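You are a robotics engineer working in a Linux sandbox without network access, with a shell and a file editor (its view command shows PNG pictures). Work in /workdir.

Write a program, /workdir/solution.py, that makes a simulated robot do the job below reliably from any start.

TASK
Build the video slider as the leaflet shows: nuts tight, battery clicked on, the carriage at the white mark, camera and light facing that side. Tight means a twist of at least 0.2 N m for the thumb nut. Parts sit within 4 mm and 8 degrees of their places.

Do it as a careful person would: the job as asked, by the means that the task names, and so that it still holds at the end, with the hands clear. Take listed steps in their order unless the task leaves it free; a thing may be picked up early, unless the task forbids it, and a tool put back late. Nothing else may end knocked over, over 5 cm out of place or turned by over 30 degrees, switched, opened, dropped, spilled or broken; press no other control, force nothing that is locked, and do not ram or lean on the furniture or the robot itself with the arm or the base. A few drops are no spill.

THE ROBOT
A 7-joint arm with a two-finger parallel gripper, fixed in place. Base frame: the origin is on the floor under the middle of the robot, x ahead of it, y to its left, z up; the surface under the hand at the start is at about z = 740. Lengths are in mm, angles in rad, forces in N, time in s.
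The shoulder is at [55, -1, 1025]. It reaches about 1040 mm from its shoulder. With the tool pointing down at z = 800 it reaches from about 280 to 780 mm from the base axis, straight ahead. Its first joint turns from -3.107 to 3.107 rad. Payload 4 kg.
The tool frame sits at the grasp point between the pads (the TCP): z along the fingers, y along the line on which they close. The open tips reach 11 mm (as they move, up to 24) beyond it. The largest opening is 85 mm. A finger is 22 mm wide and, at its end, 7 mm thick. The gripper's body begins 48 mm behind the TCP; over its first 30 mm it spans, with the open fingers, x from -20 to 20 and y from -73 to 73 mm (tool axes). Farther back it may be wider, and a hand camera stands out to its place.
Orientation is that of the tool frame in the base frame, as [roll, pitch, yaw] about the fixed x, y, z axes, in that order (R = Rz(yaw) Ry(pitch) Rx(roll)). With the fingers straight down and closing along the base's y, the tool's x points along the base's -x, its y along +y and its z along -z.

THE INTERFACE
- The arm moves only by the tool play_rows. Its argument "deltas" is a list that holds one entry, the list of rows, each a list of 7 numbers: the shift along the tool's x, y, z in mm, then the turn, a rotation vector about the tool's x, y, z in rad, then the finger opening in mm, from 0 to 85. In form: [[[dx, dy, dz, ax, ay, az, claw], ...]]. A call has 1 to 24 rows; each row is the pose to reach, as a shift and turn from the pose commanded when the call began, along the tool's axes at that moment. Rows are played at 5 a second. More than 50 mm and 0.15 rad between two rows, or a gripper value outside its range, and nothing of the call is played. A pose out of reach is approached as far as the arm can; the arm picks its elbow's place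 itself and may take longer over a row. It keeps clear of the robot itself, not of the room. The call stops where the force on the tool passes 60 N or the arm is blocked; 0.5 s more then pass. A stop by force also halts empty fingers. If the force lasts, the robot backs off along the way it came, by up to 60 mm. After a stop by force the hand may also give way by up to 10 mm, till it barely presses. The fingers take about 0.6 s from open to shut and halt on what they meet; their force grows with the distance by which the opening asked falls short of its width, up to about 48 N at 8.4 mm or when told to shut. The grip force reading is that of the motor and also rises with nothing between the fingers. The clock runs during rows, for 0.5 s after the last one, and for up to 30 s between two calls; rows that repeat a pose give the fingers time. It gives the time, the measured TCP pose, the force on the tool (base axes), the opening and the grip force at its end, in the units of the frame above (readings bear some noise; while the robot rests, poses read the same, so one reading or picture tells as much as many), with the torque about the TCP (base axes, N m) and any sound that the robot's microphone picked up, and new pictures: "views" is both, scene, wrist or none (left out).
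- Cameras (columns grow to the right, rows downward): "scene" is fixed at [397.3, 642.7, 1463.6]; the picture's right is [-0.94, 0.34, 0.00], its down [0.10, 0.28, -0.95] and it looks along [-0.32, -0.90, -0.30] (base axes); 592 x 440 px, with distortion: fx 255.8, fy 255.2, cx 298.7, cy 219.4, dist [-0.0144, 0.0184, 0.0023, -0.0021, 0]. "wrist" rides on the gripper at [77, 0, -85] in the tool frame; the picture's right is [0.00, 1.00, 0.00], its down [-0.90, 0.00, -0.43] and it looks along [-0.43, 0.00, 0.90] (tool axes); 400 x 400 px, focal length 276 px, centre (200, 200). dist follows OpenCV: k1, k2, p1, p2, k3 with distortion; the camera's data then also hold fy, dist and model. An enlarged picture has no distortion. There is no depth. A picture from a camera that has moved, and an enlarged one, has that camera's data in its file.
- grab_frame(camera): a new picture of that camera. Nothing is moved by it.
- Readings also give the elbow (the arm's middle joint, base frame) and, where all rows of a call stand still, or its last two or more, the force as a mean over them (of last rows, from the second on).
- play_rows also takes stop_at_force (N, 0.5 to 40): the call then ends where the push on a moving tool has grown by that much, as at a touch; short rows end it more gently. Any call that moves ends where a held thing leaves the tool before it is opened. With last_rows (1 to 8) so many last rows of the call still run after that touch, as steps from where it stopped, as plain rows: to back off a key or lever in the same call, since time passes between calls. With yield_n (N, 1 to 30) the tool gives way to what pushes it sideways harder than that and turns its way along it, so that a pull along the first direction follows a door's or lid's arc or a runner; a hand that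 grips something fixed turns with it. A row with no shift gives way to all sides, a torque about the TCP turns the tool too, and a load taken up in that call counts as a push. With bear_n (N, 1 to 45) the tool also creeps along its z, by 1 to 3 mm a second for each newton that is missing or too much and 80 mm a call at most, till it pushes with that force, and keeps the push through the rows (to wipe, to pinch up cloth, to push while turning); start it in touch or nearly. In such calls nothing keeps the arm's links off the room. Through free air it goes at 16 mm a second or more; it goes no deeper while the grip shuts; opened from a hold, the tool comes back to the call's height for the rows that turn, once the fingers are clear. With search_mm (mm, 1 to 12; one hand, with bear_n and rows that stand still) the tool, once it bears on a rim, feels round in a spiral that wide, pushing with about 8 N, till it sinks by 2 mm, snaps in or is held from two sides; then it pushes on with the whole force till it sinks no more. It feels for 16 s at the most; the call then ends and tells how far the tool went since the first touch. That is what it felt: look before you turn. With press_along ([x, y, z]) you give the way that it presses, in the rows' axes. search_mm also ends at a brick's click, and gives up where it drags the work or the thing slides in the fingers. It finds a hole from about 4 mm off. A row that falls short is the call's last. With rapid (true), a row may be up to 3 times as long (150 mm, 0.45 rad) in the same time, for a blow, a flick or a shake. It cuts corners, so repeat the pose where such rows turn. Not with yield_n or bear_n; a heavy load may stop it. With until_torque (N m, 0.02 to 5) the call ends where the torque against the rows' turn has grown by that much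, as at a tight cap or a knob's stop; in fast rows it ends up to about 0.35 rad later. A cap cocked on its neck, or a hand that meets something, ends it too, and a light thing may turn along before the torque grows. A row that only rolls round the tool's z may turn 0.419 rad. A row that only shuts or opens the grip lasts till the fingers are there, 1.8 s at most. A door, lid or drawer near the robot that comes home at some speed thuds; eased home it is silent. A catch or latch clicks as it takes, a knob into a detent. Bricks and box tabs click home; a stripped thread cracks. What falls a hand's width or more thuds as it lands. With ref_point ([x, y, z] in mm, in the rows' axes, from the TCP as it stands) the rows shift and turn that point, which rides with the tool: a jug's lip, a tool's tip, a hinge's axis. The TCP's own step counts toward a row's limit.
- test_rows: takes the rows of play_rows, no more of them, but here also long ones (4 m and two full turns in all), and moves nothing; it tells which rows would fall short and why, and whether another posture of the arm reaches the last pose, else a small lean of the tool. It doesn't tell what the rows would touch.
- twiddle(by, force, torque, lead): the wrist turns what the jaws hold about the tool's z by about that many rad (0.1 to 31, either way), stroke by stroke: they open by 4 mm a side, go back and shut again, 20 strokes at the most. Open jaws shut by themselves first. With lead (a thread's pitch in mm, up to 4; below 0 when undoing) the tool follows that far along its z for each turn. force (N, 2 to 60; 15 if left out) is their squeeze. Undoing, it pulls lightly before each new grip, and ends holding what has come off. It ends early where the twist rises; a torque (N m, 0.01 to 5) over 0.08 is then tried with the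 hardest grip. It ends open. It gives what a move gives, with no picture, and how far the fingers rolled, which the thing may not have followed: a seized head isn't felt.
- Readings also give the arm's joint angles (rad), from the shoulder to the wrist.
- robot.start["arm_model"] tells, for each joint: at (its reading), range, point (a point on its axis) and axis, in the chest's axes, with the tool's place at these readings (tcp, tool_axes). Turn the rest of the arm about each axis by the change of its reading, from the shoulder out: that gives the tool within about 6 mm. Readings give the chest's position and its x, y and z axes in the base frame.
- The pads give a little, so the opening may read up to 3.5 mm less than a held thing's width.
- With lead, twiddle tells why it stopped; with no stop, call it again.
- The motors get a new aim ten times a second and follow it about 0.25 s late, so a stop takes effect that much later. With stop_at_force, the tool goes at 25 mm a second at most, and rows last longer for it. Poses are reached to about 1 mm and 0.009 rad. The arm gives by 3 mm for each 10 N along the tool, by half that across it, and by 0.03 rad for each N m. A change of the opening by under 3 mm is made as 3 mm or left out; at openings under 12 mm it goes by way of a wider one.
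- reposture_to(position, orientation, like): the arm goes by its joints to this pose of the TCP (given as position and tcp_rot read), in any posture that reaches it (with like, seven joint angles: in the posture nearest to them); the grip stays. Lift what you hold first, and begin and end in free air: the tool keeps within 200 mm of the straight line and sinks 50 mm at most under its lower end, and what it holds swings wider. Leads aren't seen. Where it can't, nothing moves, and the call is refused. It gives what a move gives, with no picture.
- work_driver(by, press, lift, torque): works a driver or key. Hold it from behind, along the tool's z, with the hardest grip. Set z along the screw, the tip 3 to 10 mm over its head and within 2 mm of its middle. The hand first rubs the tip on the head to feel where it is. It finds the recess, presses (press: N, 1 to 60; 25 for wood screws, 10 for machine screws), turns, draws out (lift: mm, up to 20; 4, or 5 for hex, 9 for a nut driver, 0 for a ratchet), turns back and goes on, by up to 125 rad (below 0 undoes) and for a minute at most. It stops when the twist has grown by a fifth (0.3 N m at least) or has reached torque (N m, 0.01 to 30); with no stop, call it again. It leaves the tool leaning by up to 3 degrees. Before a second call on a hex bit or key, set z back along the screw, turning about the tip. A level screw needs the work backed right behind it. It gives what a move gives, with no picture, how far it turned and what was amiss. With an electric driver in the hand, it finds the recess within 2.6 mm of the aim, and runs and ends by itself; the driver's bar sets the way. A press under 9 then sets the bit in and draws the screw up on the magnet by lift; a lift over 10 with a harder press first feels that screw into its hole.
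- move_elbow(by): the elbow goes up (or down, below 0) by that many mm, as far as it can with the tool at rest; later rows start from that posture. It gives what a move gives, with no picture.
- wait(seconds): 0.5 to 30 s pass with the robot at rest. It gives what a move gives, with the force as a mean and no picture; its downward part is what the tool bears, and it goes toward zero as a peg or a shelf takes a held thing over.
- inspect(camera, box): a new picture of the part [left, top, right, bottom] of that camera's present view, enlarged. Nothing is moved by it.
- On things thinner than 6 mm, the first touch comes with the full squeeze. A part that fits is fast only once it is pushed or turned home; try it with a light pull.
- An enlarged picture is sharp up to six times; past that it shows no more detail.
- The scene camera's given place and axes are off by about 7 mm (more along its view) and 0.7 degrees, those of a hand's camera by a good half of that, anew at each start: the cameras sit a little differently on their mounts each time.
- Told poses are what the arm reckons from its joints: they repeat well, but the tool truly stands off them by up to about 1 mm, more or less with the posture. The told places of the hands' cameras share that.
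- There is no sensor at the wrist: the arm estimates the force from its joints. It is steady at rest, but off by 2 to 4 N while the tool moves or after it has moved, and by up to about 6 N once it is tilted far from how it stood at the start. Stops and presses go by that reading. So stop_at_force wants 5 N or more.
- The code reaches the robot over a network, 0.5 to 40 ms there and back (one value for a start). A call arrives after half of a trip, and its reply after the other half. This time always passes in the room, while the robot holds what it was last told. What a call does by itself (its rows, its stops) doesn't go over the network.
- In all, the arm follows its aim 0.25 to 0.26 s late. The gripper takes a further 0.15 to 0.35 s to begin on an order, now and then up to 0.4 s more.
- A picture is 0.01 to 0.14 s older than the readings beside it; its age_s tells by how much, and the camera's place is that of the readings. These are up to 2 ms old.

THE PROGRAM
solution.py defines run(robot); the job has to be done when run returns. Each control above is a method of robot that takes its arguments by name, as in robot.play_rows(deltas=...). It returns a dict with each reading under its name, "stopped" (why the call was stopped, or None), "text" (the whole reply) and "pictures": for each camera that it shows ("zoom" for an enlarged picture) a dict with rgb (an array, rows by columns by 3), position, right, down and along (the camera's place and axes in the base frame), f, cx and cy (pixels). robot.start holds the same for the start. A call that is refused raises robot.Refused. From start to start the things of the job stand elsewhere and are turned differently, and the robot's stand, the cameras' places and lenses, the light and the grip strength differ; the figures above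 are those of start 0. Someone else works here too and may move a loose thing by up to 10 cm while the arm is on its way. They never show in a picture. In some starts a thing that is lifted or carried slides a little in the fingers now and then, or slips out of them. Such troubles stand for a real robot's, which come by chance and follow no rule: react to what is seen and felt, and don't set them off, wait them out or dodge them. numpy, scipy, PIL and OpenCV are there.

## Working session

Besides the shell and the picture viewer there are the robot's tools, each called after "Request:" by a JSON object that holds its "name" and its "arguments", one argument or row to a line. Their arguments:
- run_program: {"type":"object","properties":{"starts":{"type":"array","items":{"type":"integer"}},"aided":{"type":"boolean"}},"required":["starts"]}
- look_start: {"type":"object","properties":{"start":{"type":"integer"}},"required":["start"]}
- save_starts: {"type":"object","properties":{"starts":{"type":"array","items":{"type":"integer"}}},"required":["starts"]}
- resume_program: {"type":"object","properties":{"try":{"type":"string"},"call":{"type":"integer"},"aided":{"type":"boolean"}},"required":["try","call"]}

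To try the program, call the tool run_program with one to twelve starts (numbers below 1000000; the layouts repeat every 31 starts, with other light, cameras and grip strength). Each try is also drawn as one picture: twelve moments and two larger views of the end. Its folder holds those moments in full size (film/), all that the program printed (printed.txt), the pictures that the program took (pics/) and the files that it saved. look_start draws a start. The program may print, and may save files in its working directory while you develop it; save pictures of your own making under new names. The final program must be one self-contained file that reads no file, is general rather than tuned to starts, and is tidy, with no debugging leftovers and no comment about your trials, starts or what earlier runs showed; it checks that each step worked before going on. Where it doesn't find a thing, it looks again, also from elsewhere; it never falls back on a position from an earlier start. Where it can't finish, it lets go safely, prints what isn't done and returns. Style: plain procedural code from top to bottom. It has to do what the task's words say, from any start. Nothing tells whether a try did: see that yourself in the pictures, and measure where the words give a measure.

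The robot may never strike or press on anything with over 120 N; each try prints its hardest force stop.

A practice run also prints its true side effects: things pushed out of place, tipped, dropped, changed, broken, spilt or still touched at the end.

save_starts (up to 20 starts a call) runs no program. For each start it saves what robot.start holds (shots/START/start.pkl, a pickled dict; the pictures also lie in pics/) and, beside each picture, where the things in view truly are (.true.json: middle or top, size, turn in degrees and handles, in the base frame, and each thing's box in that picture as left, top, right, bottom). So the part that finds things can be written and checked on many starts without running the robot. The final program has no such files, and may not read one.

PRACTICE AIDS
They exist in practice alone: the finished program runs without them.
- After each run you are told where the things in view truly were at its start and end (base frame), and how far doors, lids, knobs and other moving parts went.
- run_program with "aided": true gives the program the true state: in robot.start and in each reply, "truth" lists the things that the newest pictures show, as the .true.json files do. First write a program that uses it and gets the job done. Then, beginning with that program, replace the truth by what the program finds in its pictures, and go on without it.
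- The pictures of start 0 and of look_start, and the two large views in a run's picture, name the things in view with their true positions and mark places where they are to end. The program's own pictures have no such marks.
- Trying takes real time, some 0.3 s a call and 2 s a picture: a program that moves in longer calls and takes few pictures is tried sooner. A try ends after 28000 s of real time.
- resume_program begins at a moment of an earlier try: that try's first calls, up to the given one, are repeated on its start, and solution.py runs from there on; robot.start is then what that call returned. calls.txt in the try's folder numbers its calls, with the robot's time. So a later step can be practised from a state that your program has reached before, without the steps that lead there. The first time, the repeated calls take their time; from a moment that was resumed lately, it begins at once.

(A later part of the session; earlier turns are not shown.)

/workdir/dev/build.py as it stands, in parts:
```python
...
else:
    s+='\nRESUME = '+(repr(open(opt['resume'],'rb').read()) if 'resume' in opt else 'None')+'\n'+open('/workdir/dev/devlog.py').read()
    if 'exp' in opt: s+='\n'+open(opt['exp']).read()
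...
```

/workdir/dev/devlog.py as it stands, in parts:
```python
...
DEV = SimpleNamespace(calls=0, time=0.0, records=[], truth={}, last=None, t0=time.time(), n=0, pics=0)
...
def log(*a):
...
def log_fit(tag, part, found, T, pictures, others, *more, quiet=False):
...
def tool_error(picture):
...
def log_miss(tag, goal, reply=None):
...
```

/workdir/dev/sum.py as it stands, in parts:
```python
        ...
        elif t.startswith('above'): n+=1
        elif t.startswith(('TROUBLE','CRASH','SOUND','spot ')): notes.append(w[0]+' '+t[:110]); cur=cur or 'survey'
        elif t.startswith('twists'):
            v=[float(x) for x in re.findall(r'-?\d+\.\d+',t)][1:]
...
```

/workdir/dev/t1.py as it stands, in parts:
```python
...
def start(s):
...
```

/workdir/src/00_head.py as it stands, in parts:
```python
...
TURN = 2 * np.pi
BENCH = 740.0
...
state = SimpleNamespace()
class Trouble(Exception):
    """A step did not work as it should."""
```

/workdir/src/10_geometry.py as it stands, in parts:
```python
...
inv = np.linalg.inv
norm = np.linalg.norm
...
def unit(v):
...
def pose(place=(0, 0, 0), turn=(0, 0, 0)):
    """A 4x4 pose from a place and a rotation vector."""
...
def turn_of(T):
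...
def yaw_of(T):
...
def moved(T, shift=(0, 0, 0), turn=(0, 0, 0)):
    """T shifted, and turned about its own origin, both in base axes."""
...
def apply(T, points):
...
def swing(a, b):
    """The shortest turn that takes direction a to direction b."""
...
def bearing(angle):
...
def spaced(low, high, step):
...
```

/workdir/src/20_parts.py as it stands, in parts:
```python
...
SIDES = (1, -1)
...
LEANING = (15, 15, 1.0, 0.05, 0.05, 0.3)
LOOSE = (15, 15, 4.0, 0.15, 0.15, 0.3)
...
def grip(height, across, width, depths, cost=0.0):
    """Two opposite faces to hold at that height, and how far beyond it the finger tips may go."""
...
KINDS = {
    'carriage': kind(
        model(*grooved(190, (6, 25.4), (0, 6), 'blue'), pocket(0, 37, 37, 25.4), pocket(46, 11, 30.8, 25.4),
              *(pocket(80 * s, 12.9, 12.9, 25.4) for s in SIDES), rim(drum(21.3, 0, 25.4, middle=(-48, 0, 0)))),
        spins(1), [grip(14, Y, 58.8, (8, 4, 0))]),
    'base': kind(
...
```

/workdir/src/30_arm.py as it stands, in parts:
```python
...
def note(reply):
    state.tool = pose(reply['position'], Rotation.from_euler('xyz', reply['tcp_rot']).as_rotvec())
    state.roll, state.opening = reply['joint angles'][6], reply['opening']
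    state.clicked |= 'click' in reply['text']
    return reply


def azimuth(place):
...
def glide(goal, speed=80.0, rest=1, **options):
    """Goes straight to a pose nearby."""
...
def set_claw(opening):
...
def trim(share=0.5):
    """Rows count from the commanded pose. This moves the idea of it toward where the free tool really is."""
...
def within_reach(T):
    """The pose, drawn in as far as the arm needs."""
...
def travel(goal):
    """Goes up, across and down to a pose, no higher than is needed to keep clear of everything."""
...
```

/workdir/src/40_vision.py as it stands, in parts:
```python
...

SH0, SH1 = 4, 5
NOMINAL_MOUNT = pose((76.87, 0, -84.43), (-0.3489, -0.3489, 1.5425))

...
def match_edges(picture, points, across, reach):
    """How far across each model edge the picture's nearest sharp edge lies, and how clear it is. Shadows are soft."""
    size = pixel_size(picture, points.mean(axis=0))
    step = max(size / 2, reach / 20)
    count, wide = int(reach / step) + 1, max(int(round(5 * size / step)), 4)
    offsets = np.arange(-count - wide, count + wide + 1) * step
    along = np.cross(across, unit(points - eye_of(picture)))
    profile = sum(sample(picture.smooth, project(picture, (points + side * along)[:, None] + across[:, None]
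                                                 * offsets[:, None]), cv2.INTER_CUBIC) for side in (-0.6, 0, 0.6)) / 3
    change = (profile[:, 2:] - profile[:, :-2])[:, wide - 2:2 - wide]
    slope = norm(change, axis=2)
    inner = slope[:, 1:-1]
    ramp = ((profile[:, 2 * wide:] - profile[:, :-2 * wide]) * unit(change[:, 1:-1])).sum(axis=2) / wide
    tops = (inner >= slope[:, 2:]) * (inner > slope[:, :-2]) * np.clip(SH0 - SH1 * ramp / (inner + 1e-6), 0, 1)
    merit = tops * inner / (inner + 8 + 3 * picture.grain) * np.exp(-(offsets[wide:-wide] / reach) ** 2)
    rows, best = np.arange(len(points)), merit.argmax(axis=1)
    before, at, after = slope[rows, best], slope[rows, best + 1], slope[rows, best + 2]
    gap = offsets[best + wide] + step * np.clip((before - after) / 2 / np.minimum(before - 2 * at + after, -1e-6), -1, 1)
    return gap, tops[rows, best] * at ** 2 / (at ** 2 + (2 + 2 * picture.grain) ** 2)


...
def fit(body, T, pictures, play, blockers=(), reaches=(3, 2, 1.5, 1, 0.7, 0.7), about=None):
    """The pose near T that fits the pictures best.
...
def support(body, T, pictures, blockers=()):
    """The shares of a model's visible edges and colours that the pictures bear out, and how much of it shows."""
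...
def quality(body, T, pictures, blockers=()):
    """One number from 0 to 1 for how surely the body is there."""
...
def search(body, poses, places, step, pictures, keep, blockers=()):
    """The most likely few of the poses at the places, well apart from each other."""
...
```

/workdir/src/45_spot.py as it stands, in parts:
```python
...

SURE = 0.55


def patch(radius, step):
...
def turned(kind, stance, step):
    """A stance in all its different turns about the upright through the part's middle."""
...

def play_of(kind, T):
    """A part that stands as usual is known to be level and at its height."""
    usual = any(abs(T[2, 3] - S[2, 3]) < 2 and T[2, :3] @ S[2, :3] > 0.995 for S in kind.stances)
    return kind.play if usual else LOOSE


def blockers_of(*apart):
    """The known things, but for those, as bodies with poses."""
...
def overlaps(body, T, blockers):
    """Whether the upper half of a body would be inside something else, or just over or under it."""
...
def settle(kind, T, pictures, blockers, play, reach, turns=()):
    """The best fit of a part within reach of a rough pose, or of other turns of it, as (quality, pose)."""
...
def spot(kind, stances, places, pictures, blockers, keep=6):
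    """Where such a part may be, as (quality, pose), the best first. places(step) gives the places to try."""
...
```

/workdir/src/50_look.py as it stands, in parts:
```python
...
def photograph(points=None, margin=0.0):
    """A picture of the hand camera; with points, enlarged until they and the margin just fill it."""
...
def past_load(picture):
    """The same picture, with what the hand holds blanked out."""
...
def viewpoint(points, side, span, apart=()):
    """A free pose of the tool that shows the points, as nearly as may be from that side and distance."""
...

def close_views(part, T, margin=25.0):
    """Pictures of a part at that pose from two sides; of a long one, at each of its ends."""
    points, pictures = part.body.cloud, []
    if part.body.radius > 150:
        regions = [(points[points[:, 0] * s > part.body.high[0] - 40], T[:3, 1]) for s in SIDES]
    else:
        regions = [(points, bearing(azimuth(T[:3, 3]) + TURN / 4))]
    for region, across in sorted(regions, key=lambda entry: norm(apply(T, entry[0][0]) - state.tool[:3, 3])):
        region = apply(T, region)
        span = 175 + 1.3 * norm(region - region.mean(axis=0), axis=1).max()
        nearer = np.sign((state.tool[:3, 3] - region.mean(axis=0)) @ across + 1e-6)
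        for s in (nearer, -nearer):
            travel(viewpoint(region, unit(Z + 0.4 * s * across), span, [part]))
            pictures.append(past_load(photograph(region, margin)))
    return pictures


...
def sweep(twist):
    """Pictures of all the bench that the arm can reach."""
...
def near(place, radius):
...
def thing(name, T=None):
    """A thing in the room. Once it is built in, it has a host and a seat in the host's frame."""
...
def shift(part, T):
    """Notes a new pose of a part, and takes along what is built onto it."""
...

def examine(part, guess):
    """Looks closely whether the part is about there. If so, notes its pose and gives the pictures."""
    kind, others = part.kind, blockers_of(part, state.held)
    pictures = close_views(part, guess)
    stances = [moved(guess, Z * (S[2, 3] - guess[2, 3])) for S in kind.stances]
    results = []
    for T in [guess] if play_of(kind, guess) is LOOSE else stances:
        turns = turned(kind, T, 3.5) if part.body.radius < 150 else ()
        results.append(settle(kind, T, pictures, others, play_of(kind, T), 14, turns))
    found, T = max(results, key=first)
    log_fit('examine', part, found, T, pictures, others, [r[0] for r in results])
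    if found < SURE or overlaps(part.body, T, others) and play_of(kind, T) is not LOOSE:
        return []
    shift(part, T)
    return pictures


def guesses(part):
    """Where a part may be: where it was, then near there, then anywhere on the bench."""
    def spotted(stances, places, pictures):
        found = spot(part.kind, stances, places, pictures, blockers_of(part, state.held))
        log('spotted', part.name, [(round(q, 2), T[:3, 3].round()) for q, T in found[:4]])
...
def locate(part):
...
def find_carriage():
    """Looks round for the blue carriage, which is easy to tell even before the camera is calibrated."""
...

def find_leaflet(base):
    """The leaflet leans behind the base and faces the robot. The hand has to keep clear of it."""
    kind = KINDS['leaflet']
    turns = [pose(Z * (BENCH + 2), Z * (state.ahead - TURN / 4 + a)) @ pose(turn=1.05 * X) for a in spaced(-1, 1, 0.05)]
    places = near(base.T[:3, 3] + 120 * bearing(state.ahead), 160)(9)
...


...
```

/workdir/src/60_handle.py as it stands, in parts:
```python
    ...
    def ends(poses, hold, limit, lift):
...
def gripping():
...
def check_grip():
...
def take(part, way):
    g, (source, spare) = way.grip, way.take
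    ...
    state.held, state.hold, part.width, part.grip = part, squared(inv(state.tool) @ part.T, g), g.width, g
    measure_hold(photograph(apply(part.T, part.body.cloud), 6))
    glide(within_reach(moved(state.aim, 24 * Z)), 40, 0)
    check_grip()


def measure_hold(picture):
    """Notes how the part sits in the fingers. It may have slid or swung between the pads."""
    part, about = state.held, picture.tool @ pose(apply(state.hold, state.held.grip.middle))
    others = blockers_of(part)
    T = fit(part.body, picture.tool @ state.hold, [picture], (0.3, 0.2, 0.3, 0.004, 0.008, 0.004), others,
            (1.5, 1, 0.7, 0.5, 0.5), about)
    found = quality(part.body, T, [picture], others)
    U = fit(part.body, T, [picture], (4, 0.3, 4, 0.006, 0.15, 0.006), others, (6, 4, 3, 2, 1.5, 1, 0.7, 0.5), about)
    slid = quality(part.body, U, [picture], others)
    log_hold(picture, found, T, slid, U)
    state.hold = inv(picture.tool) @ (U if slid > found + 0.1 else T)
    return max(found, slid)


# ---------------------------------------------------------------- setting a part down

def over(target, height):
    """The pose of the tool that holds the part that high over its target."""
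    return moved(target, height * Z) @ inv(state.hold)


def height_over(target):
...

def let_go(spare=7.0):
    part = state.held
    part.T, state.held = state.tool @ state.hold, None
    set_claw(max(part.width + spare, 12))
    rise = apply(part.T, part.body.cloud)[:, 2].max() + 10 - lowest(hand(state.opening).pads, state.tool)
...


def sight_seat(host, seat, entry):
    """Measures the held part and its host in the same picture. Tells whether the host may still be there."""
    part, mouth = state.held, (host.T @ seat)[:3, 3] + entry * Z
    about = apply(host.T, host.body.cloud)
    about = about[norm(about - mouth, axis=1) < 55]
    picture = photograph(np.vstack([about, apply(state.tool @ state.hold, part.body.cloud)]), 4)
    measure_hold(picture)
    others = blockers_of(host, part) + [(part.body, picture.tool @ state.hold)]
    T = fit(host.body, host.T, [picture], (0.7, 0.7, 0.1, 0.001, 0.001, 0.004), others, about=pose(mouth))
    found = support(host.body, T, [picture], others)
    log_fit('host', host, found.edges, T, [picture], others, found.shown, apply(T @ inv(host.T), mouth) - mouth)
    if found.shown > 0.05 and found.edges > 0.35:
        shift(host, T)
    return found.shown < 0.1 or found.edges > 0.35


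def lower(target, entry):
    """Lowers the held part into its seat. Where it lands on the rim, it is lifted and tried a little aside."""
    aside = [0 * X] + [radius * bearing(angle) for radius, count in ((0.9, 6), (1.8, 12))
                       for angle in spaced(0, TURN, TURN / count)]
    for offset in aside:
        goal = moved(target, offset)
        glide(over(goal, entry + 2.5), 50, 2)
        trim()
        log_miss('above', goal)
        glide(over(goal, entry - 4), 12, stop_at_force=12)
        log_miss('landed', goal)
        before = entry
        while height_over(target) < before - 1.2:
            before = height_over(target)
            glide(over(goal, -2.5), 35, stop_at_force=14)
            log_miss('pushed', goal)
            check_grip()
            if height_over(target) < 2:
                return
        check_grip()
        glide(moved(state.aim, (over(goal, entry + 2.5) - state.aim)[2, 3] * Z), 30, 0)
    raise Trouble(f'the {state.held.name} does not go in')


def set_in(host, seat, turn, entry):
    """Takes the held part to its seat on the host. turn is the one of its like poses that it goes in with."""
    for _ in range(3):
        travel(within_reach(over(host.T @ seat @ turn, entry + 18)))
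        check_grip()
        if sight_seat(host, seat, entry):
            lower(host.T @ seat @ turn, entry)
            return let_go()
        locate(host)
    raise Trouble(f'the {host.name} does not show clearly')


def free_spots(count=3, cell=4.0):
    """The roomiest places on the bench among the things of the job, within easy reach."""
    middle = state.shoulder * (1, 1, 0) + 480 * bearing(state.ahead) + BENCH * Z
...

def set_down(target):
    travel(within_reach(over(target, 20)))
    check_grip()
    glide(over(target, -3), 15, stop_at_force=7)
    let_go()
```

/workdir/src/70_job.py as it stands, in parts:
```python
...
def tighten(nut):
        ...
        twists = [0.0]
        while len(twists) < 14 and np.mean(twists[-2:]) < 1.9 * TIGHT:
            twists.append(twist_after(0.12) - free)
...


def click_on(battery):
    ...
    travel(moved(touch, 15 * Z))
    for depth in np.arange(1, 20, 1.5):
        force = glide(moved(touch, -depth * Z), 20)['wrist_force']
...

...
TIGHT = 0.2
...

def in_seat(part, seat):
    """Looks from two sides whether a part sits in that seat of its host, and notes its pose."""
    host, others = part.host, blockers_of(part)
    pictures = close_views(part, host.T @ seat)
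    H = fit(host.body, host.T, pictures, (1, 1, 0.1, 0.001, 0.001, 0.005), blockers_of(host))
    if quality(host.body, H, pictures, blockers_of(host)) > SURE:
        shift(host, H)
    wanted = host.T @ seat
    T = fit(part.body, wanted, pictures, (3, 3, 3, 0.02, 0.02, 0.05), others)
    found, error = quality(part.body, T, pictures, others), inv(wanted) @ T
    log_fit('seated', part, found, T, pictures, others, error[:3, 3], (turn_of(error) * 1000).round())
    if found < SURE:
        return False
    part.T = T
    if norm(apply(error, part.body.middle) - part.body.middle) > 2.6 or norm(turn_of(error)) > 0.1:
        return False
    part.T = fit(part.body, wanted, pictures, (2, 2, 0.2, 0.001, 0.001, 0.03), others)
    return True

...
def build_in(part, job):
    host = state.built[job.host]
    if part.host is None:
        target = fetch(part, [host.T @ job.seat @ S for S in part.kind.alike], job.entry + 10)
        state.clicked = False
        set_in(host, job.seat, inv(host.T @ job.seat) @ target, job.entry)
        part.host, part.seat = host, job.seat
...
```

```bash
cd /workdir && cat > dev/ed.py <<'E'
def sub(path, a, b):
    path='/workdir/'+path; s=open(path).read(); assert s.count(a)>=1, (path,a); open(path,'w').write(s.replace(a,b,1))
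def swap(path, name, text):
    """replace a top-level function"""
    import re
    path='/workdir/'+path; s=open(path).read(); a=s.index(f'\ndef {name}(')+1
    m=re.search(r'\n\n\n(?=\S)',s[a:]); b=a+m.start()+1 if m else len(s)
    open(path,'w').write(s[:a]+text.strip('\n')+'\n'+s[b:] if text.strip() else s[:a]+s[b+2:])
E
python3 - <<'E'
exec(open('/workdir/dev/ed.py').read())
sub('src/40_vision.py',"SH0, SH1 = 4, 5\n",""); sub('src/40_vision.py',"SH0 - SH1 *","4 - 5 *")
sub('src/30_arm.py',"    state.clicked |= 'click' in reply['text']\n","    sound = reply.get('heard') or ''\n    state.clicked = (state.clicked or 'snap' in sound or 'click' in sound) and 'pop' not in sound\n")
swap('src/50_look.py','close_views','''
def close_views(part, T, margin=25.0, turn=0.0):
    """Pictures of a part at that pose from two sides; of a long one, at each of its ends."""
    points, pictures = part.body.cloud, []
    if part.body.radius > LONG:
        regions = [(points[points[:, 0] * s > part.body.high[0] - 40], 0.55, yaw_of(T)) for s in SIDES]
    else:
        regions = [(points, 0.4, azimuth(T[:3, 3]) + TURN / 4)]
    for region, slant, angle in sorted(regions, key=lambda entry: norm(apply(T, entry[0][0]) - state.tool[:3, 3])):
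        region, across = apply(T, region), bearing(angle + turn)
        span = 175 + 1.3 * norm(region - region.mean(axis=0), axis=1).max()
        nearer = np.sign((state.tool[:3, 3] - region.mean(axis=0)) @ across + 1e-6)
        for s in (nearer, -nearer):
            travel(viewpoint(region, unit(Z + slant * s * across), span, [part]))
            pictures.append(past_load(photograph(region, margin)))
    return pictures
''')
sub('src/45_spot.py',"SURE = 0.55\n","SURE = 0.55\nLONG = 150.0\n")
sub('src/45_spot.py','def play_of(','''def righted(kind, T):
    """Of the poses that look like T, the most upright."""
    return max((T @ S for S in kind.alike), key=lambda U: round(U[2, 2], 6))


def play_of(''')
swap('src/50_look.py','examine','''
def examine(part, guess):
    """Looks closely whether the part is about there. If so, notes its pose and gives the pictures."""
    kind, others = part.kind, blockers_of(part, state.held)
    guess = righted(kind, guess)
    pictures = close_views(part, guess)
    starts = [guess] if play_of(kind, guess) is LOOSE else []
    if guess[2, 2] > 0.95 and guess[2, 3] < BENCH + 30:
        starts += [pose((*guess[:2, 3], S[2, 3]), yaw_of(guess) * Z) for S in kind.stances]
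    results = []
    for T in starts:
        turns = turned(kind, T, 3.5) if part.body.radius < LONG and not part.host else ()
        results.append(settle(kind, T, pictures, others, play_of(kind, T), 14, turns))
    found, T = max(results, key=lambda result: result[0] - 0.05 * (play_of(kind, result[1]) is LOOSE))
    log_fit('examine', part, found, T, pictures, others, [r[0] for r in results])
    elsewhere = part.T is None or norm(T[:3, 3] - part.T[:3, 3]) > 20
    if found < SURE or elsewhere and found < 0.8 and overlaps(part.body, T, others):
        return []
    shift(part, T)
    return pictures
''')
swap('src/50_look.py','find_leaflet','''
def find_leaflet(base, pictures):
    """The leaflet leans behind the base and faces the robot. The hand has to keep clear of it."""
    kind = KINDS['leaflet']
    turns = [pose(Z * (BENCH + 2), Z * (state.ahead - TURN / 4 + a)) @ pose(turn=1.05 * X) for a in spaced(-1, 1, 0.05)]
    places = near(base.T[:3, 3] + 120 * bearing(state.ahead), 160)(9)
    found = [settle(kind, T, pictures, blockers_of(), LEANING, 12) for T in search(kind.body, turns, places, 9, pictures, 4)]
    log('leaflet', [(round(q, 2), T[:3, 3].round()) for q, T in found])
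    return [thing('leaflet', T) for q, T in sorted(found, key=first)[-1:] if q > SURE]
''')
swap('src/50_look.py','survey','''
def pick_out(part, pictures):
    """Notes where a part shows in pictures of the whole bench. In doubt it is looked at closely."""
    stands = [t for t in state.things if t.name == 'stand' and t.T is not None and part.name in ('post', 'filter')]
    for places in [near(t.T[:3, 3], 80) for t in stands] + [whole_bench]:
        found = spot(part.kind, part.kind.stances, places, pictures, blockers_of(), 8)
        log('survey', part.name, [(round(q, 2), T[:3, 3].round()) for q, T in found[:3]])
        if found and found[0][0] > 0.65 and part.body.radius < LONG:
            part.T = found[0][1]
        if part.T is not None or any(examine(part, T) for q, T in found[:3] if q > 0.3):
            return


def survey():
    """Finds all the things of the job."""
    state.things.clear()
    state.things.append(find_carriage())
    state.ahead = azimuth(state.things[0].T[:3, 3])
    pictures = sweep(np.copysign(TURN / 4, state.roll))
    log_fit('overview', state.things[0], 0, state.things[0].T, pictures, ())
    for name, kind in list(KINDS.items())[1:]:
        for _ in range(kind.count):
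            part = thing(name)
            pick_out(part, pictures)
            state.things.append(part)
            if name == 'base':
                if part.T is None:
                    locate(part)
                state.things += find_leaflet(part, pictures)
    feet = np.vstack([apply(T, body.cloud)[:, :2] for body, T in blockers_of()])
    state.work_area = cv2.convexHull(feet.astype(np.float32))[:, 0]
''')
sub('src/60_handle.py',"part.body.radius < 150","part.body.radius < LONG")
swap('src/60_handle.py','measure_hold','''
def measure_hold(picture):
    """Notes how the part sits in the fingers. It may have slid down between the pads, or, less likely, any way."""
    part, others = state.held, blockers_of(state.held)
    if part.body.radius > LONG:
        return
    down = unit(-picture.tool[2, :3] * (1, 0, 1))
    about = picture.tool @ pose(apply(state.hold, part.grip.middle), swing(Z, down))
    results = []
    for doubt, reach, play in ((0.0, 1.5, (0.3, 0.2, 0.3, 0.004, 0.008, 0.004)),
                               (0.15, 8, (0.05, 0.2, 5, 0.004, 0.003, 0.004)),
                               (0.3, 6, (4, 0.3, 4, 0.006, 0.15, 0.006))):
        T = fit(part.body, picture.tool @ state.hold, [picture], play, others, np.geomspace(reach, 0.4, 9), about)
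        results.append((support(part.body, T, [picture], others).edges - doubt, T))
    log_hold(picture, results)
    state.hold = inv(picture.tool) @ max(results, key=first)[1]


def look_at_hold():
    measure_hold(photograph(apply(state.tool @ state.hold, state.held.body.cloud), 9))
''')
sub('src/60_handle.py',"    measure_hold(photograph(apply(part.T, part.body.cloud), 6))\n","    look_at_hold()\n")
swap('dev/devlog.py','log_hold','''
def log_hold(picture, results):
    def d(V):
        H = inv(picture.tool) @ V; m = state.held.grip.middle
        return (apply(H, m) - apply(state.hold, m)).round(1), round(turn_of(H @ inv(state.hold))[1] * 1000)
    best = int(np.argmax([r[0] for r in results]))
    log_fit('hold', state.held, *results[best], [picture], blockers_of(state.held), quiet=True)
    log(f'fit{DEV.n} hold', 'SLID' if best else 'firm', state.held.name, *[x for q, T in results for x in (q, *d(T), '|')], 'true', tool_error(picture))
''')
swap('src/60_handle.py','sight_seat','''
def sight_seat(host, seat, entry):
    """Measures the held part and its host in the same picture. Gives the seat's pose, or None if it is gone."""
    part, mouth = state.held, (host.T @ seat)[:3, 3] + entry * Z
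    about = apply(host.T, host.body.cloud)
    about = about[norm(about - mouth, axis=1) < 55]
    picture = photograph(np.vstack([about, apply(state.tool @ state.hold, part.body.cloud)]), 4)
    measure_hold(picture)
    others = blockers_of(host, part) + [(part.body, picture.tool @ state.hold)]
    T = fit(host.body, host.T, [picture], (1.0, 1.0, 0.1, 0.001, 0.001, 0.001), others, about=pose(mouth))
    found = support(host.body, T, [picture], others)
    log_fit('host', host, found.edges, T, [picture], others, found.shown, apply(T @ inv(host.T), mouth) - mouth)
    if found.shown > 0.05 and found.edges > 0.5:
        return T @ seat
    return host.T @ seat if found.shown < 0.1 else None
''')
swap('src/60_handle.py','lower','''
def lower(target, entry):
    """Lowers the held part into its seat. Where it lands on the rim, it is lifted and tried a little aside."""
    aside = [0 * X] + [radius * bearing(k * stride * TURN / count)
                       for radius, count, stride in ((0.9, 5, 2), (1.8, 11, 3)) for k in range(count)]
    for offset in aside:
        goal = moved(target, offset)
        glide(over(goal, entry + 2.5), 50, 2)
        trim()
        log_miss('above', goal)
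        glide(over(goal, entry - 4.5), 12, stop_at_force=12)
        log_miss('landed', goal)
        before = entry
        while before > 2 and height_over(target) < before - 1.2 and gripping():
            before = height_over(target)
            glide(over(goal, -3), 35, stop_at_force=14)
            log_miss('pushed', goal)
        check_grip()
        if height_over(target) < np.clip(entry - 5, min(2, 0.55 * entry), 9):
            return
        glide(over(goal, max(entry, height_over(target)) + 2.5), 30, 0)
        look_at_hold()
    raise Trouble(f'the {state.held.name} does not go in')
''')
swap('src/60_handle.py','set_in','''
def set_in(host, seat, turn, entry):
    """Takes the held part to its seat on the host. turn is the one of its like poses that it goes in with."""
    travel(within_reach(over(host.T @ seat @ turn, entry + 20)))
    check_grip()
    target = sight_seat(host, seat, entry)
    if target is None:
        locate(host)
        target = host.T @ seat
        travel(within_reach(over(target @ turn, entry + 20)))
        look_at_hold()
    lower(target @ turn, entry)
    let_go()
''')
swap('src/60_handle.py','set_down','''
def set_down(target):
    travel(within_reach(over(target, 20)))
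    check_grip()
    look_at_hold()
    glide(over(target, -1.5), 25, stop_at_force=14)
    let_go()
''')
sub('src/60_handle.py',"""    part.T, state.held = state.tool @ state.hold, None
    set_claw(max(""","""    glide(moved(state.aim, max(state.tool[2, 3] - state.aim[2, 3] - 0.7, 0) * Z), 30)
    part.T, state.held = state.tool @ state.hold, None
    set_claw(max(""")
sub('src/60_handle.py',"def let_go(spare=7.0):\n",'def let_go(spare=7.0):\n    """Eases off the push, opens the fingers a little and draws them up."""\n')
sub('src/70_job.py',"while len(twists) < 14 and np.mean(twists[-2:]) < 1.9 * TIGHT:","while len(twists) < 6 or len(twists) < 14 and np.mean(twists[-2:]) < 1.9 * TIGHT:")
sub('src/70_job.py',"np.arange(1, 20, 1.5)","np.arange(2, 42, 2.5)")
swap('src/70_job.py','in_seat','''
def in_seat(part, seat):
    """Looks from two sides, and in doubt from two more, whether a part sits in that seat of its host."""
    host, others = part.host, blockers_of(part)
    for turn in (0, 1):
        pictures = close_views(part, host.T @ seat, turn=turn)
        H = fit(host.body, host.T, pictures, (1, 1, 0.1, 1e-4, 1e-4, 1e-4), blockers_of(host))
        if quality(host.body, H, pictures, blockers_of(host)) > SURE:
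            shift(host, H)
        wanted = host.T @ seat
        T = fit(part.body, wanted, pictures, (3, 3, 3, 0.02, 0.02, 0.05), others)
        found, error = quality(part.body, T, pictures, others), inv(wanted) @ T
        log_fit('seated', part, found, T, pictures, others, error[:3, 3], (turn_of(error) * 1000).round())
        if found > 0.5 and norm(apply(error, part.body.middle) - part.body.middle) < 2.6 and norm(turn_of(error)) < 0.1:
            part.T = fit(part.body, wanted, pictures, (2, 2, 0.2, 0.001, 0.001, 0.03), others)
            return True
    return False
''')
sub('src/70_job.py',"    if part.host is None:\n        target","    if part.host is None:\n        if part.name == 'carriage':\n            locate(host)\n        target")
sub('dev/sum.py',"        elif t.startswith('twists')","        elif ' hold SLID' in t: notes.append(t)\n        elif t.startswith('twists')")
sub('dev/sum.py',"'SOUND','spot ')): notes.append(w[0]+' '+t[:110])","'SOUND')): notes.append(w[0]+' '+t[:110].replace(\"SOUND {'heard': \",''))")
sub('dev/sum.py',"        elif ' hold SLID'","        elif t.startswith('spot '): notes += [] if notes[-1:]==['staged'] else ['staged']\n        elif ' hold SLID'")
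E
python3 dev/build.py; free -m; cat /sys/fs/cgroup/memory.max 2>/dev/null; (nohup bash -c 'for i in $(seq 200); do echo $(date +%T) $(free -m | awk "/Mem/{print \$3}") $(ps -eo rss,cmd | grep python | grep -v grep | awk "{printf \"%d \", \$1/1024}"); sleep 20; done' > tmp/mem.txt 2>&1 &)
```

```text
1828 lines
               total        used        free      shared  buff/cache   available
Mem:            3984         347        3524          13         339        3636
Swap:              0           0           0
```

Request:
{"name": "run_program", "arguments": {
  "starts": [4,5,6,7,8,9],
  "aided": true
}}

```text
start 4: the program ran to its end; ended at 1966 s after 840 calls; force stops 0; side effects: none; picture: runs/017_start4/film.png
truly, at the start (base frame, mm): slider base middle [544.0, -493.0, 770.0], turned -132.0 degrees; rod saddle middle [557.0, -319.0, 750.0], turned -121.0 degrees; slider rod middle [381.0, -237.0, 747.0], turned -136.0 degrees; rod clamp middle [591.0, -244.0, 748.0], turned 39.0 degrees; rod saddle middle [562.0, -133.0, 750.0], turned -44.0 degrees; slider rod middle [382.0, -343.0, 759.0], turned -136.0 degrees; rod clamp middle [689.0, -314.0, 748.0], turned -141.0 degrees; carriage middle [448.0, -416.0, 753.0], turned -148.0 degrees; bubble level middle [607.0, -188.0, 748.0], turned -161.0 degrees; camera riser middle [691.0, -190.0, 756.0], turned -50.0 degrees; mini camera middle [325.0, -684.0, 764.0], turned -142.0 degrees; accessory post middle [181.0, -574.0, 780.0], turned -140.0 degrees; accessory post middle [131.0, -616.0, 780.0], turned -140.0 degrees; memory drive middle [188.0, -716.0, 766.0], turned -58.0 degrees; microphone middle [386.0, -705.0, 770.0], turned 132.0 degrees; windscreen middle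 [353.0, -784.0, 761.0], turned -167.0 degrees
truly, at the end (base frame, mm): slider base middle [543.0, -492.0, 770.0], turned -132.0 degrees; rod saddle middle [650.0, -375.0, 762.0], turned -133.0 degrees; slider rod middle [530.0, -481.0, 772.0], turned 48.0 degrees; rod clamp middle [650.0, -375.0, 780.0], turned 46.0 degrees; slider rod middle [556.0, -505.0, 772.0], turned 48.0 degrees; rod clamp middle [437.0, -611.0, 780.0], turned 47.0 degrees; carriage middle [544.0, -493.0, 787.0], turned -132.0 degrees; bubble level middle [576.0, -458.0, 803.0], turned -165.0 degrees; camera riser middle [544.0, -493.0, 808.0], turned 48.0 degrees; mini camera middle [540.0, -489.0, 840.0], turned -132.0 degrees; accessory post middle [597.0, -434.0, 819.0], turned -42.0 degrees; accessory post middle [490.0, -553.0, 819.0], turned 138.0 degrees; memory drive middle [513.0, -527.0, 810.0], turned -132.0 degrees; microphone middle [597.0, -434.0, 868.0], turned 138.0 degrees; windscreen middle [597.0, -434.0, 889.0], turned -144.0 degrees; cube light middle [488.0, -550.0, 860.0], turned -132.0 degrees
Trouble: the filter does not sit in its place.
The slider is built.

start 5: the program ran to its end; ended at 1719 s after 729 calls; force stops 0; side effects: none; picture: runs/017_start5/film.png
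truly, at the start (base frame, mm): slider base middle [499.0, -485.0, 770.0], turned -132.0 degrees; rod saddle middle [580.0, -186.0, 750.0], turned 68.0 degrees; slider rod middle [319.0, -306.0, 759.0], turned -135.0 degrees; rod clamp middle [740.0, -418.0, 748.0], turned -87.0 degrees; rod saddle middle [638.0, -298.0, 750.0], turned 116.0 degrees; slider rod middle [353.0, -340.0, 759.0], turned -135.0 degrees; rod clamp middle [637.0, -161.0, 748.0], turned 35.0 degrees; carriage middle [428.0, -406.0, 753.0], turned -133.0 degrees; bubble level middle [690.0, -150.0, 748.0], turned -142.0 degrees; camera riser middle [506.0, -273.0, 756.0], turned 96.0 degrees; mini camera middle [353.0, -682.0, 764.0], turned 166.0 degrees; accessory post middle [212.0, -526.0, 780.0], turned -136.0 degrees; accessory post middle [165.0, -572.0, 780.0], turned -136.0 degrees; memory drive middle [276.0, -720.0, 766.0], turned -49.0 degrees; microphone middle [573.0, -528.0, 770.0], turned -167.0 degrees; windscreen middle [229.0, -747.0, 761.0], turned 144.0 degrees
truly, at the end (base frame, mm): slider base middle [499.0, -485.0, 770.0], turned -132.0 degrees; rod saddle middle [391.0, -603.0, 762.0], turned 48.0 degrees; slider rod middle [512.0, -498.0, 772.0], turned 48.0 degrees; rod clamp middle [606.0, -367.0, 780.0], turned 46.0 degrees; rod saddle middle [606.0, -368.0, 762.0], turned 47.0 degrees; slider rod middle [486.0, -473.0, 772.0], turned 48.0 degrees; rod clamp middle [392.0, -602.0, 780.0], turned 46.0 degrees; carriage middle [500.0, -485.0, 787.0], turned -132.0 degrees; bubble level middle [532.0, -450.0, 803.0], turned -127.0 degrees; mini camera middle [496.0, -480.0, 840.0], turned -133.0 degrees; accessory post middle [554.0, -426.0, 819.0], turned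 -132.0 degrees; microphone middle [573.0, -528.0, 770.0], turned -167.0 degrees; windscreen middle [229.0, -747.0, 761.0], turned 144.0 degrees; cube light middle [444.0, -542.0, 860.0], turned -133.0 degrees; colour filter middle [124.0, -530.0, 773.0], turned -136.0 degrees; thumb nut middle [392.0, -603.0, 796.0], turned 82.0 degrees
Trouble: the saddle is no longer where it was.
Trouble: the microphone cannot be gripped.
Trouble: the microphone cannot be gripped.
Trouble: the microphone cannot be gripped.
Trouble: the microphone cannot be gripped.
Trouble: the microphone cannot be gripped.
Not done: microphone, battery, filter, windscreen.

start 6: the program ran to its end; ended at 2185 s after 913 calls; force stops 0; side effects: none; picture: runs/017_start6/film.png
truly, at the start (base frame, mm): slider base middle [378.0, -488.0, 770.0], turned -134.0 degrees; rod saddle middle [488.0, -220.0, 750.0], turned -89.0 degrees; slider rod middle [270.0, -249.0, 759.0], turned -134.0 degrees; rod clamp middle [431.0, -285.0, 748.0], turned 93.0 degrees; rod saddle middle [465.0, -88.0, 750.0], turned -66.0 degrees; slider rod middle [297.0, -330.0, 747.0], turned -135.0 degrees; rod clamp middle [586.0, -308.0, 748.0], turned 150.0 degrees; carriage middle [306.0, -411.0, 753.0], turned -131.0 degrees; bubble level middle [675.0, -497.0, 748.0], turned 61.0 degrees; camera riser middle [414.0, -48.0, 756.0], turned 131.0 degrees; mini camera middle [167.0, -655.0, 764.0], turned -160.0 degrees; accessory post middle [107.0, -473.0, 780.0], turned -137.0 degrees; accessory post middle [59.0, -517.0, 780.0], turned -137.0 degrees; memory drive middle [11.0, -620.0, 766.0], turned -119.0 degrees; microphone middle [309.0, -716.0, 770.0], turned 0.0 degrees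; windscreen middle [-5.0, -734.0, 761.0], turned 62.0 degrees
truly, at the end (base frame, mm): slider base middle [378.0, -488.0, 770.0], turned -134.0 degrees; rod saddle middle [268.0, -604.0, 762.0], turned -134.0 degrees; slider rod middle [391.0, -502.0, 772.0], turned 46.0 degrees; rod clamp middle [269.0, -603.0, 780.0], turned -136.0 degrees; rod saddle middle [489.0, -373.0, 762.0], turned -134.0 degrees; slider rod middle [365.0, -476.0, 772.0], turned 46.0 degrees; rod clamp middle [488.0, -373.0, 780.0], turned 45.0 degrees; carriage middle [379.0, -488.0, 787.0], turned -134.0 degrees; bubble level middle [413.0, -453.0, 803.0], turned -103.0 degrees; camera riser middle [379.0, -489.0, 808.0], turned -134.0 degrees; mini camera middle [375.0, -484.0, 840.0], turned -134.0 degrees; accessory post middle [434.0, -431.0, 819.0], turned -134.0 degrees; memory drive middle [347.0, -522.0, 810.0], turned -134.0 degrees; microphone middle [435.0, -431.0, 868.0], turned 46.0 degrees; windscreen middle [435.0, -431.0, 889.0], turned 165.0 degrees; cube light middle [321.0, -544.0, 860.0], turned -134.0 degrees
Trouble: the rod is no longer where it was.
Trouble: the rod is no longer where it was.
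Trouble: the rod is no longer where it was.
Trouble: the rod is no longer where it was.
Trouble: no free way was found.
The slider is built.

start 7: the program ran to its end; ended at 2346 s after 1065 calls; force stops 0; side effects: none; picture: runs/017_start7/film.png
truly, at the start (base frame, mm): slider base middle [509.0, -474.0, 770.0], turned -135.0 degrees; rod saddle middle [525.0, -131.0, 750.0], turned -150.0 degrees; slider rod middle [338.0, -299.0, 759.0], turned -133.0 degrees; rod clamp middle [608.0, -186.0, 748.0], turned -144.0 degrees; rod saddle middle [618.0, -115.0, 750.0], turned -155.0 degrees; slider rod middle [373.0, -332.0, 759.0], turned -133.0 degrees; rod clamp middle [583.0, -238.0, 748.0], turned 51.0 degrees; carriage middle [490.0, -338.0, 753.0], turned -129.0 degrees; bubble level middle [709.0, -213.0, 748.0], turned -70.0 degrees; camera riser middle [768.0, -423.0, 756.0], turned -149.0 degrees; mini camera middle [323.0, -643.0, 764.0], turned -116.0 degrees; accessory post middle [206.0, -546.0, 780.0], turned -135.0 degrees; accessory post middle [160.0, -592.0, 780.0], turned -135.0 degrees; memory drive middle [216.0, -747.0, 766.0], turned 155.0 degrees; microphone middle [369.0, -838.0, 770.0], turned -1.0 degrees; windscreen middle [312.0, -508.0, 761.0], turned 174.0 degrees
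truly, at the end (base frame, mm): slider base middle [509.0, -474.0, 770.0], turned -135.0 degrees; slider rod middle [521.0, -488.0, 772.0], turned 45.0 degrees; rod clamp middle [397.0, -587.0, 780.0], turned -136.0 degrees; rod saddle middle [621.0, -362.0, 762.0], turned -135.0 degrees; slider rod middle [496.0, -462.0, 772.0], turned 45.0 degrees; rod clamp middle [622.0, -362.0, 780.0], turned 43.0 degrees; carriage middle [509.0, -475.0, 787.0], turned -135.0 degrees; bubble level middle [543.0, -441.0, 803.0], turned -33.0 degrees; mini camera middle [504.0, -471.0, 840.0], turned -134.0 degrees; accessory post middle [565.0, -418.0, 819.0], turned -135.0 degrees; memory drive middle [477.0, -508.0, 810.0], turned -134.0 degrees; microphone middle [565.0, -418.0, 868.0], turned 44.0 degrees; windscreen middle [565.0, -419.0, 889.0], turned -33.0 degrees; cube light middle [450.0, -529.0, 860.0], turned -134.0 degrees; colour filter middle [442.0, -521.0, 874.0], turned -134.0 degrees; thumb nut middle [622.0, -362.0, 796.0], turned -83.0 degrees
Trouble: the nut cannot be gripped.
Trouble: the nut cannot be gripped.
Trouble: the nut cannot be gripped.
Trouble: the arm fell short of its aim.
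Trouble: the filter does not sit in its place.
Trouble: the filter does not sit in its place.
Trouble: the filter does not sit in its place.
The slider is built.

start 8: the program ran to its end; ended at 1874 s after 775 calls; force stops 0; side effects: none; picture: runs/017_start8/film.png
truly, at the start (base frame, mm): slider base middle [474.0, -509.0, 770.0], turned -135.0 degrees; rod saddle middle [537.0, -292.0, 750.0], turned -132.0 degrees; slider rod middle [339.0, -299.0, 759.0], turned -134.0 degrees; rod clamp middle [477.0, -216.0, 748.0], turned 132.0 degrees; rod saddle middle [553.0, -148.0, 750.0], turned -179.0 degrees; slider rod middle [513.0, -567.0, 747.0], turned -133.0 degrees; rod clamp middle [609.0, -211.0, 748.0], turned -129.0 degrees; carriage middle [431.0, -400.0, 753.0], turned 53.0 degrees; bubble level middle [606.0, -308.0, 748.0], turned -129.0 degrees; camera riser middle [798.0, -473.0, 756.0], turned 116.0 degrees; mini camera middle [308.0, -696.0, 764.0], turned -169.0 degrees; accessory post middle [181.0, -574.0, 780.0], turned -139.0 degrees; accessory post middle [131.0, -616.0, 780.0], turned -139.0 degrees; memory drive middle [38.0, -627.0, 766.0], turned -87.0 degrees; microphone middle [272.0, -611.0, 770.0], turned -111.0 degrees; windscreen middle [177.0, -833.0, 761.0], turned -164.0 degrees
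truly, at the end (base frame, mm): slider base middle [474.0, -509.0, 770.0], turned -135.0 degrees; slider rod middle [462.0, -496.0, 772.0], turned -135.0 degrees; rod clamp middle [362.0, -622.0, 780.0], turned -137.0 degrees; rod saddle middle [586.0, -396.0, 762.0], turned 45.0 degrees; slider rod middle [486.0, -523.0, 772.0], turned -135.0 degrees; rod clamp middle [586.0, -397.0, 780.0], turned 43.0 degrees; carriage middle [475.0, -510.0, 787.0], turned -135.0 degrees; bubble level middle [509.0, -476.0, 803.0], turned -180.0 degrees; mini camera middle [471.0, -505.0, 840.0], turned -135.0 degrees; accessory post middle [531.0, -453.0, 819.0], turned 135.0 degrees; memory drive middle [443.0, -542.0, 810.0], turned 45.0 degrees; microphone middle [531.0, -453.0, 868.0], turned -45.0 degrees; windscreen middle [532.0, -453.0, 889.0], turned -124.0 degrees; cube light middle [415.0, -564.0, 860.0], turned -135.0 degrees; colour filter middle [408.0, -556.0, 874.0], turned 44.0 degrees; thumb nut middle [361.0, -622.0, 796.0], turned 50.0 degrees
The slider is built.

start 9: the program ran to its end; ended at 1847 s after 770 calls; force stops 0; side effects: none; picture: runs/017_start9/film.png
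truly, at the start (base frame, mm): slider base middle [519.0, -416.0, 770.0], turned -137.0 degrees; rod saddle middle [515.0, -223.0, 750.0], turned 161.0 degrees; slider rod middle [346.0, -240.0, 759.0], turned -135.0 degrees; rod clamp middle [578.0, -175.0, 748.0], turned -4.0 degrees; rod saddle middle [624.0, -102.0, 750.0], turned 49.0 degrees; slider rod middle [380.0, -274.0, 759.0], turned -135.0 degrees; rod clamp middle [541.0, -63.0, 748.0], turned -42.0 degrees; carriage middle [392.0, -380.0, 753.0], turned -138.0 degrees; bubble level middle [606.0, -455.0, 748.0], turned 130.0 degrees; camera riser middle [866.0, -352.0, 756.0], turned 91.0 degrees; mini camera middle [344.0, -603.0, 764.0], turned -125.0 degrees; accessory post middle [241.0, -442.0, 780.0], turned -121.0 degrees; accessory post middle [207.0, -498.0, 780.0], turned -121.0 degrees; memory drive middle [226.0, -305.0, 766.0], turned -115.0 degrees; microphone middle [306.0, -690.0, 770.0], turned -151.0 degrees; windscreen middle [209.0, -730.0, 761.0], turned 162.0 degrees
truly, at the end (base frame, mm): slider base middle [519.0, -416.0, 770.0], turned -137.0 degrees; rod saddle middle [635.0, -307.0, 762.0], turned 43.0 degrees; slider rod middle [531.0, -430.0, 772.0], turned -137.0 degrees; rod clamp middle [404.0, -525.0, 780.0], turned -138.0 degrees; rod saddle middle [403.0, -526.0, 762.0], turned -137.0 degrees; slider rod middle [506.0, -404.0, 772.0], turned -137.0 degrees; rod clamp middle [635.0, -307.0, 780.0], turned -138.0 degrees; carriage middle [520.0, -416.0, 787.0], turned -137.0 degrees; mini camera middle [516.0, -412.0, 840.0], turned -136.0 degrees; accessory post middle [578.0, -362.0, 819.0], turned 43.0 degrees; accessory post middle [462.0, -472.0, 819.0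], turned -136.0 degrees; memory drive middle [487.0, -448.0, 810.0], turned -136.0 degrees; microphone middle [579.0, -362.0, 868.0], turned -137.0 degrees; windscreen middle [578.0, -361.0, 889.0], turned 163.0 degrees; cube light middle [459.0, -469.0, 860.0], turned -136.0 degrees; colour filter middle [452.0, -461.0, 873.0], turned -136.0 degrees
The slider is built.
```

```bash
cd /workdir && python3 dev/sum.py 17 | cut -c1-900; sort -k2 -n tmp/mem.txt | tail -1
```

```text
017_start4 The slider is built. | #838 1958s ===== end real 2351 cpu 120
  #212 front rod: fit31 examine rod 0.62
  #304 right nut: fit53 seated nut 0.08 | fit54 seated nut 0.08 | fit55 seated nut 0.46 | fit56 seated nut 0.32
  #383 left nut: twists 0.09 (0.00 0.05 -0.22 0.13 0.28 0.30 0.44 0.29 0.20 0.17 0.34 0.08 -0.21 0.04)
  #678 battery: #718 'snap'}
  #719 filter: 11 taps #748 TROUBLE the filter does not sit in its place
017_start5 Not done: microphone, battery, filter, windscreen. | #727 1707s ===== end real 1985 cpu 140
  #109 right saddle: #117 TROUBLE the saddle is no longer where it was | fit14 examine saddle 0.12 | fit17 hold SLID saddle 0.63 [0 -0.2 -0.1] -3 | 0.65 [0 -0.5 -0.2] 0 | 0.61 [0.6 -0.7 -0.9] -5 | true [-0.3 0.5 0.1]
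  #511 drive: 3 taps 
  #594 camera: fit103 hold SLID camera 0.63 [0.1 -0.1 -0] 0 | 0.66 [-0 -0.4 0] 0 | 0.51 [0.3 -0.6 -0.2] -3 | true [-0.4 0.6 0.1]
  #647 microphone: staged | #663 TROUBLE the microphone cannot be gripped | staged | #679 TROUBLE the microphone cannot be gripped | staged | #695 TROUBLE the microphone cannot be gripped | staged | #711 TROUBLE the microphone cannot be gripped | staged | #727 TROUBLE the microphone cannot be gripped
017_start6 The slider is built. | #911 2177s ===== end real 2454 cpu 146
  #108 right saddle: fit14 hold SLID saddle 0.49 [-0.2 0 -0.2] 0 | 0.44 [0 0.5 -0.6] 0 | 0.49 [0 0.8 -0.7] 6 | true [2.1 -0.1 -0.9]
  #135 left saddle: fit21 hold SLID saddle 0.52 [0.1 0 0.1] 1 | 0.50 [0 0.5 0.2] 0 | 0.63 [-0.8 0.9 1.4] 5 | true [0.6 -0.4 0.9] | fit24 hold SLID saddle 0.74 [0.5 0.1 0.4] 0 | 0.76 [-0 0.1 1.4] 0 | 0.62 [-0.5 0.1 2] 1 | true [1 -0.6 2.2]
  #172 back rod: fit26 examine rod 0.61 | #188 TROUBLE the rod is no longer where it was | fit28 examine rod 0.61
  #227 front rod: #243 TROUBLE the rod is no longer where it was | #260 TROUBLE the rod is no longer where it was | #277 TROUBLE the rod is no longer where it was
  #372 right nut: fit54 examine nut 0.63 | fit56 hold SLID nut 0.51 [-0.1 0.4 -0.1] 0 | 0.42 [-0 0.6 0] 0 | 0.54 [-0.7 0.9 1] 27 | true  | twists 0.01 (0.00 0.22 0.27 0.30 0.19 0.03 0.04 0.06 0.22 0.38 0.28 0.16 0.18 -0.01)
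  #433 left nut: fit63 hold SLID nut 0.49 [0 0.2 -0] -1 | 0.41 [-0 0.4 -0.1] 0 | 0.49 [-1 0.9 1.2] 26 | true 
  #490 carriage: fit71 hold SLID carriage 0.51 [-0.3 0.2 -0.1] -3 | 0.57 [-0 0.4 -0.8] 1 | 0.54 [-0.2 0.8 -0.6] 7 | true [1.7 -0.3 -0.3]
  #523 level: staged | #550 TROUBLE no free way was found | staged | fit78 hold SLID level 0.31 [0 0.1 0] 0 | 0.75 [0.7 0.3 1.2] 0 | 0.53 [1.3 0.4 -0.9] -87 | true [1.6 0.1 2.1] | fit81 hold SLID level 0.48 [-0 0.3 -0] 0 | 0.53 [-0 0.7 0] 0 | 0.59 [-1.8 1 2.7] 4 | true [0.2 -0.3 2.2]
  #596 riser: fit87 hold SLID riser 0.60 [-0.5 0.1 -0.1] -1 | 0.51 [0 0.5 -0.6] 0 | 0.67 [-1 0.9 0.3] 28 | true [0.3 -0 0.2]
  #625 drive: 3 taps fit98 hold SLID drive 0.68 [-0 0.1 -0] -2 | 0.73 [-0 0.4 -0] -1 | 0.66 [-0.8 0.6 0.9] 7 | true [1.6 0.7 1]
  #666 left post: 6 taps 
  #734 camera: fit123 seated camera 0.58
  #782 microphone: 3 taps 
  #814 battery: 2 taps #853 'snap'}
  #854 filter: 2 taps 
017_start7 The slider is built. | #1062 2334s ===== end real 2576 cpu 161
  #266 front rod: fit42 examine rod 0.59
  #357 right nut: staged | #373 TROUBLE the nut cannot be gripped | staged | #389 TROUBLE the nut cannot be gripped | staged | #406 TROUBLE the nut cannot be gripped | staged
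  #661 left post: 10 taps 
  #722 right post: 3 taps 
  #806 microphone: staged | #834 TROUBLE the arm fell short of its aim | staged
  #881 battery: #915 'snap'}
  #916 filter: 5 taps #946 TROUBLE the filter does not sit in its place | #976 TROUBLE the filter does not sit in its place | #1006 TROUBLE the filter does not sit in its place
017_start8 The slider is built. | #773 1865s ===== end real 2082 cpu 106
  #467 riser: staged
  #677 battery: #716 'snap'}
017_start9 The slider is built. | #768 1838s ===== end real 2078 cpu 109
  #206 front rod: fit31 examine rod 0.66
  #464 riser: staged
  #673 battery: #713 'snap'}
  #714 filter: fit132 seated filter 0.64
14:12:04 2211 24 15 15 4 3 4 352 3 347 15 15 4 3 319 4 3 351 15 4 3 347 15 4 3 349
```

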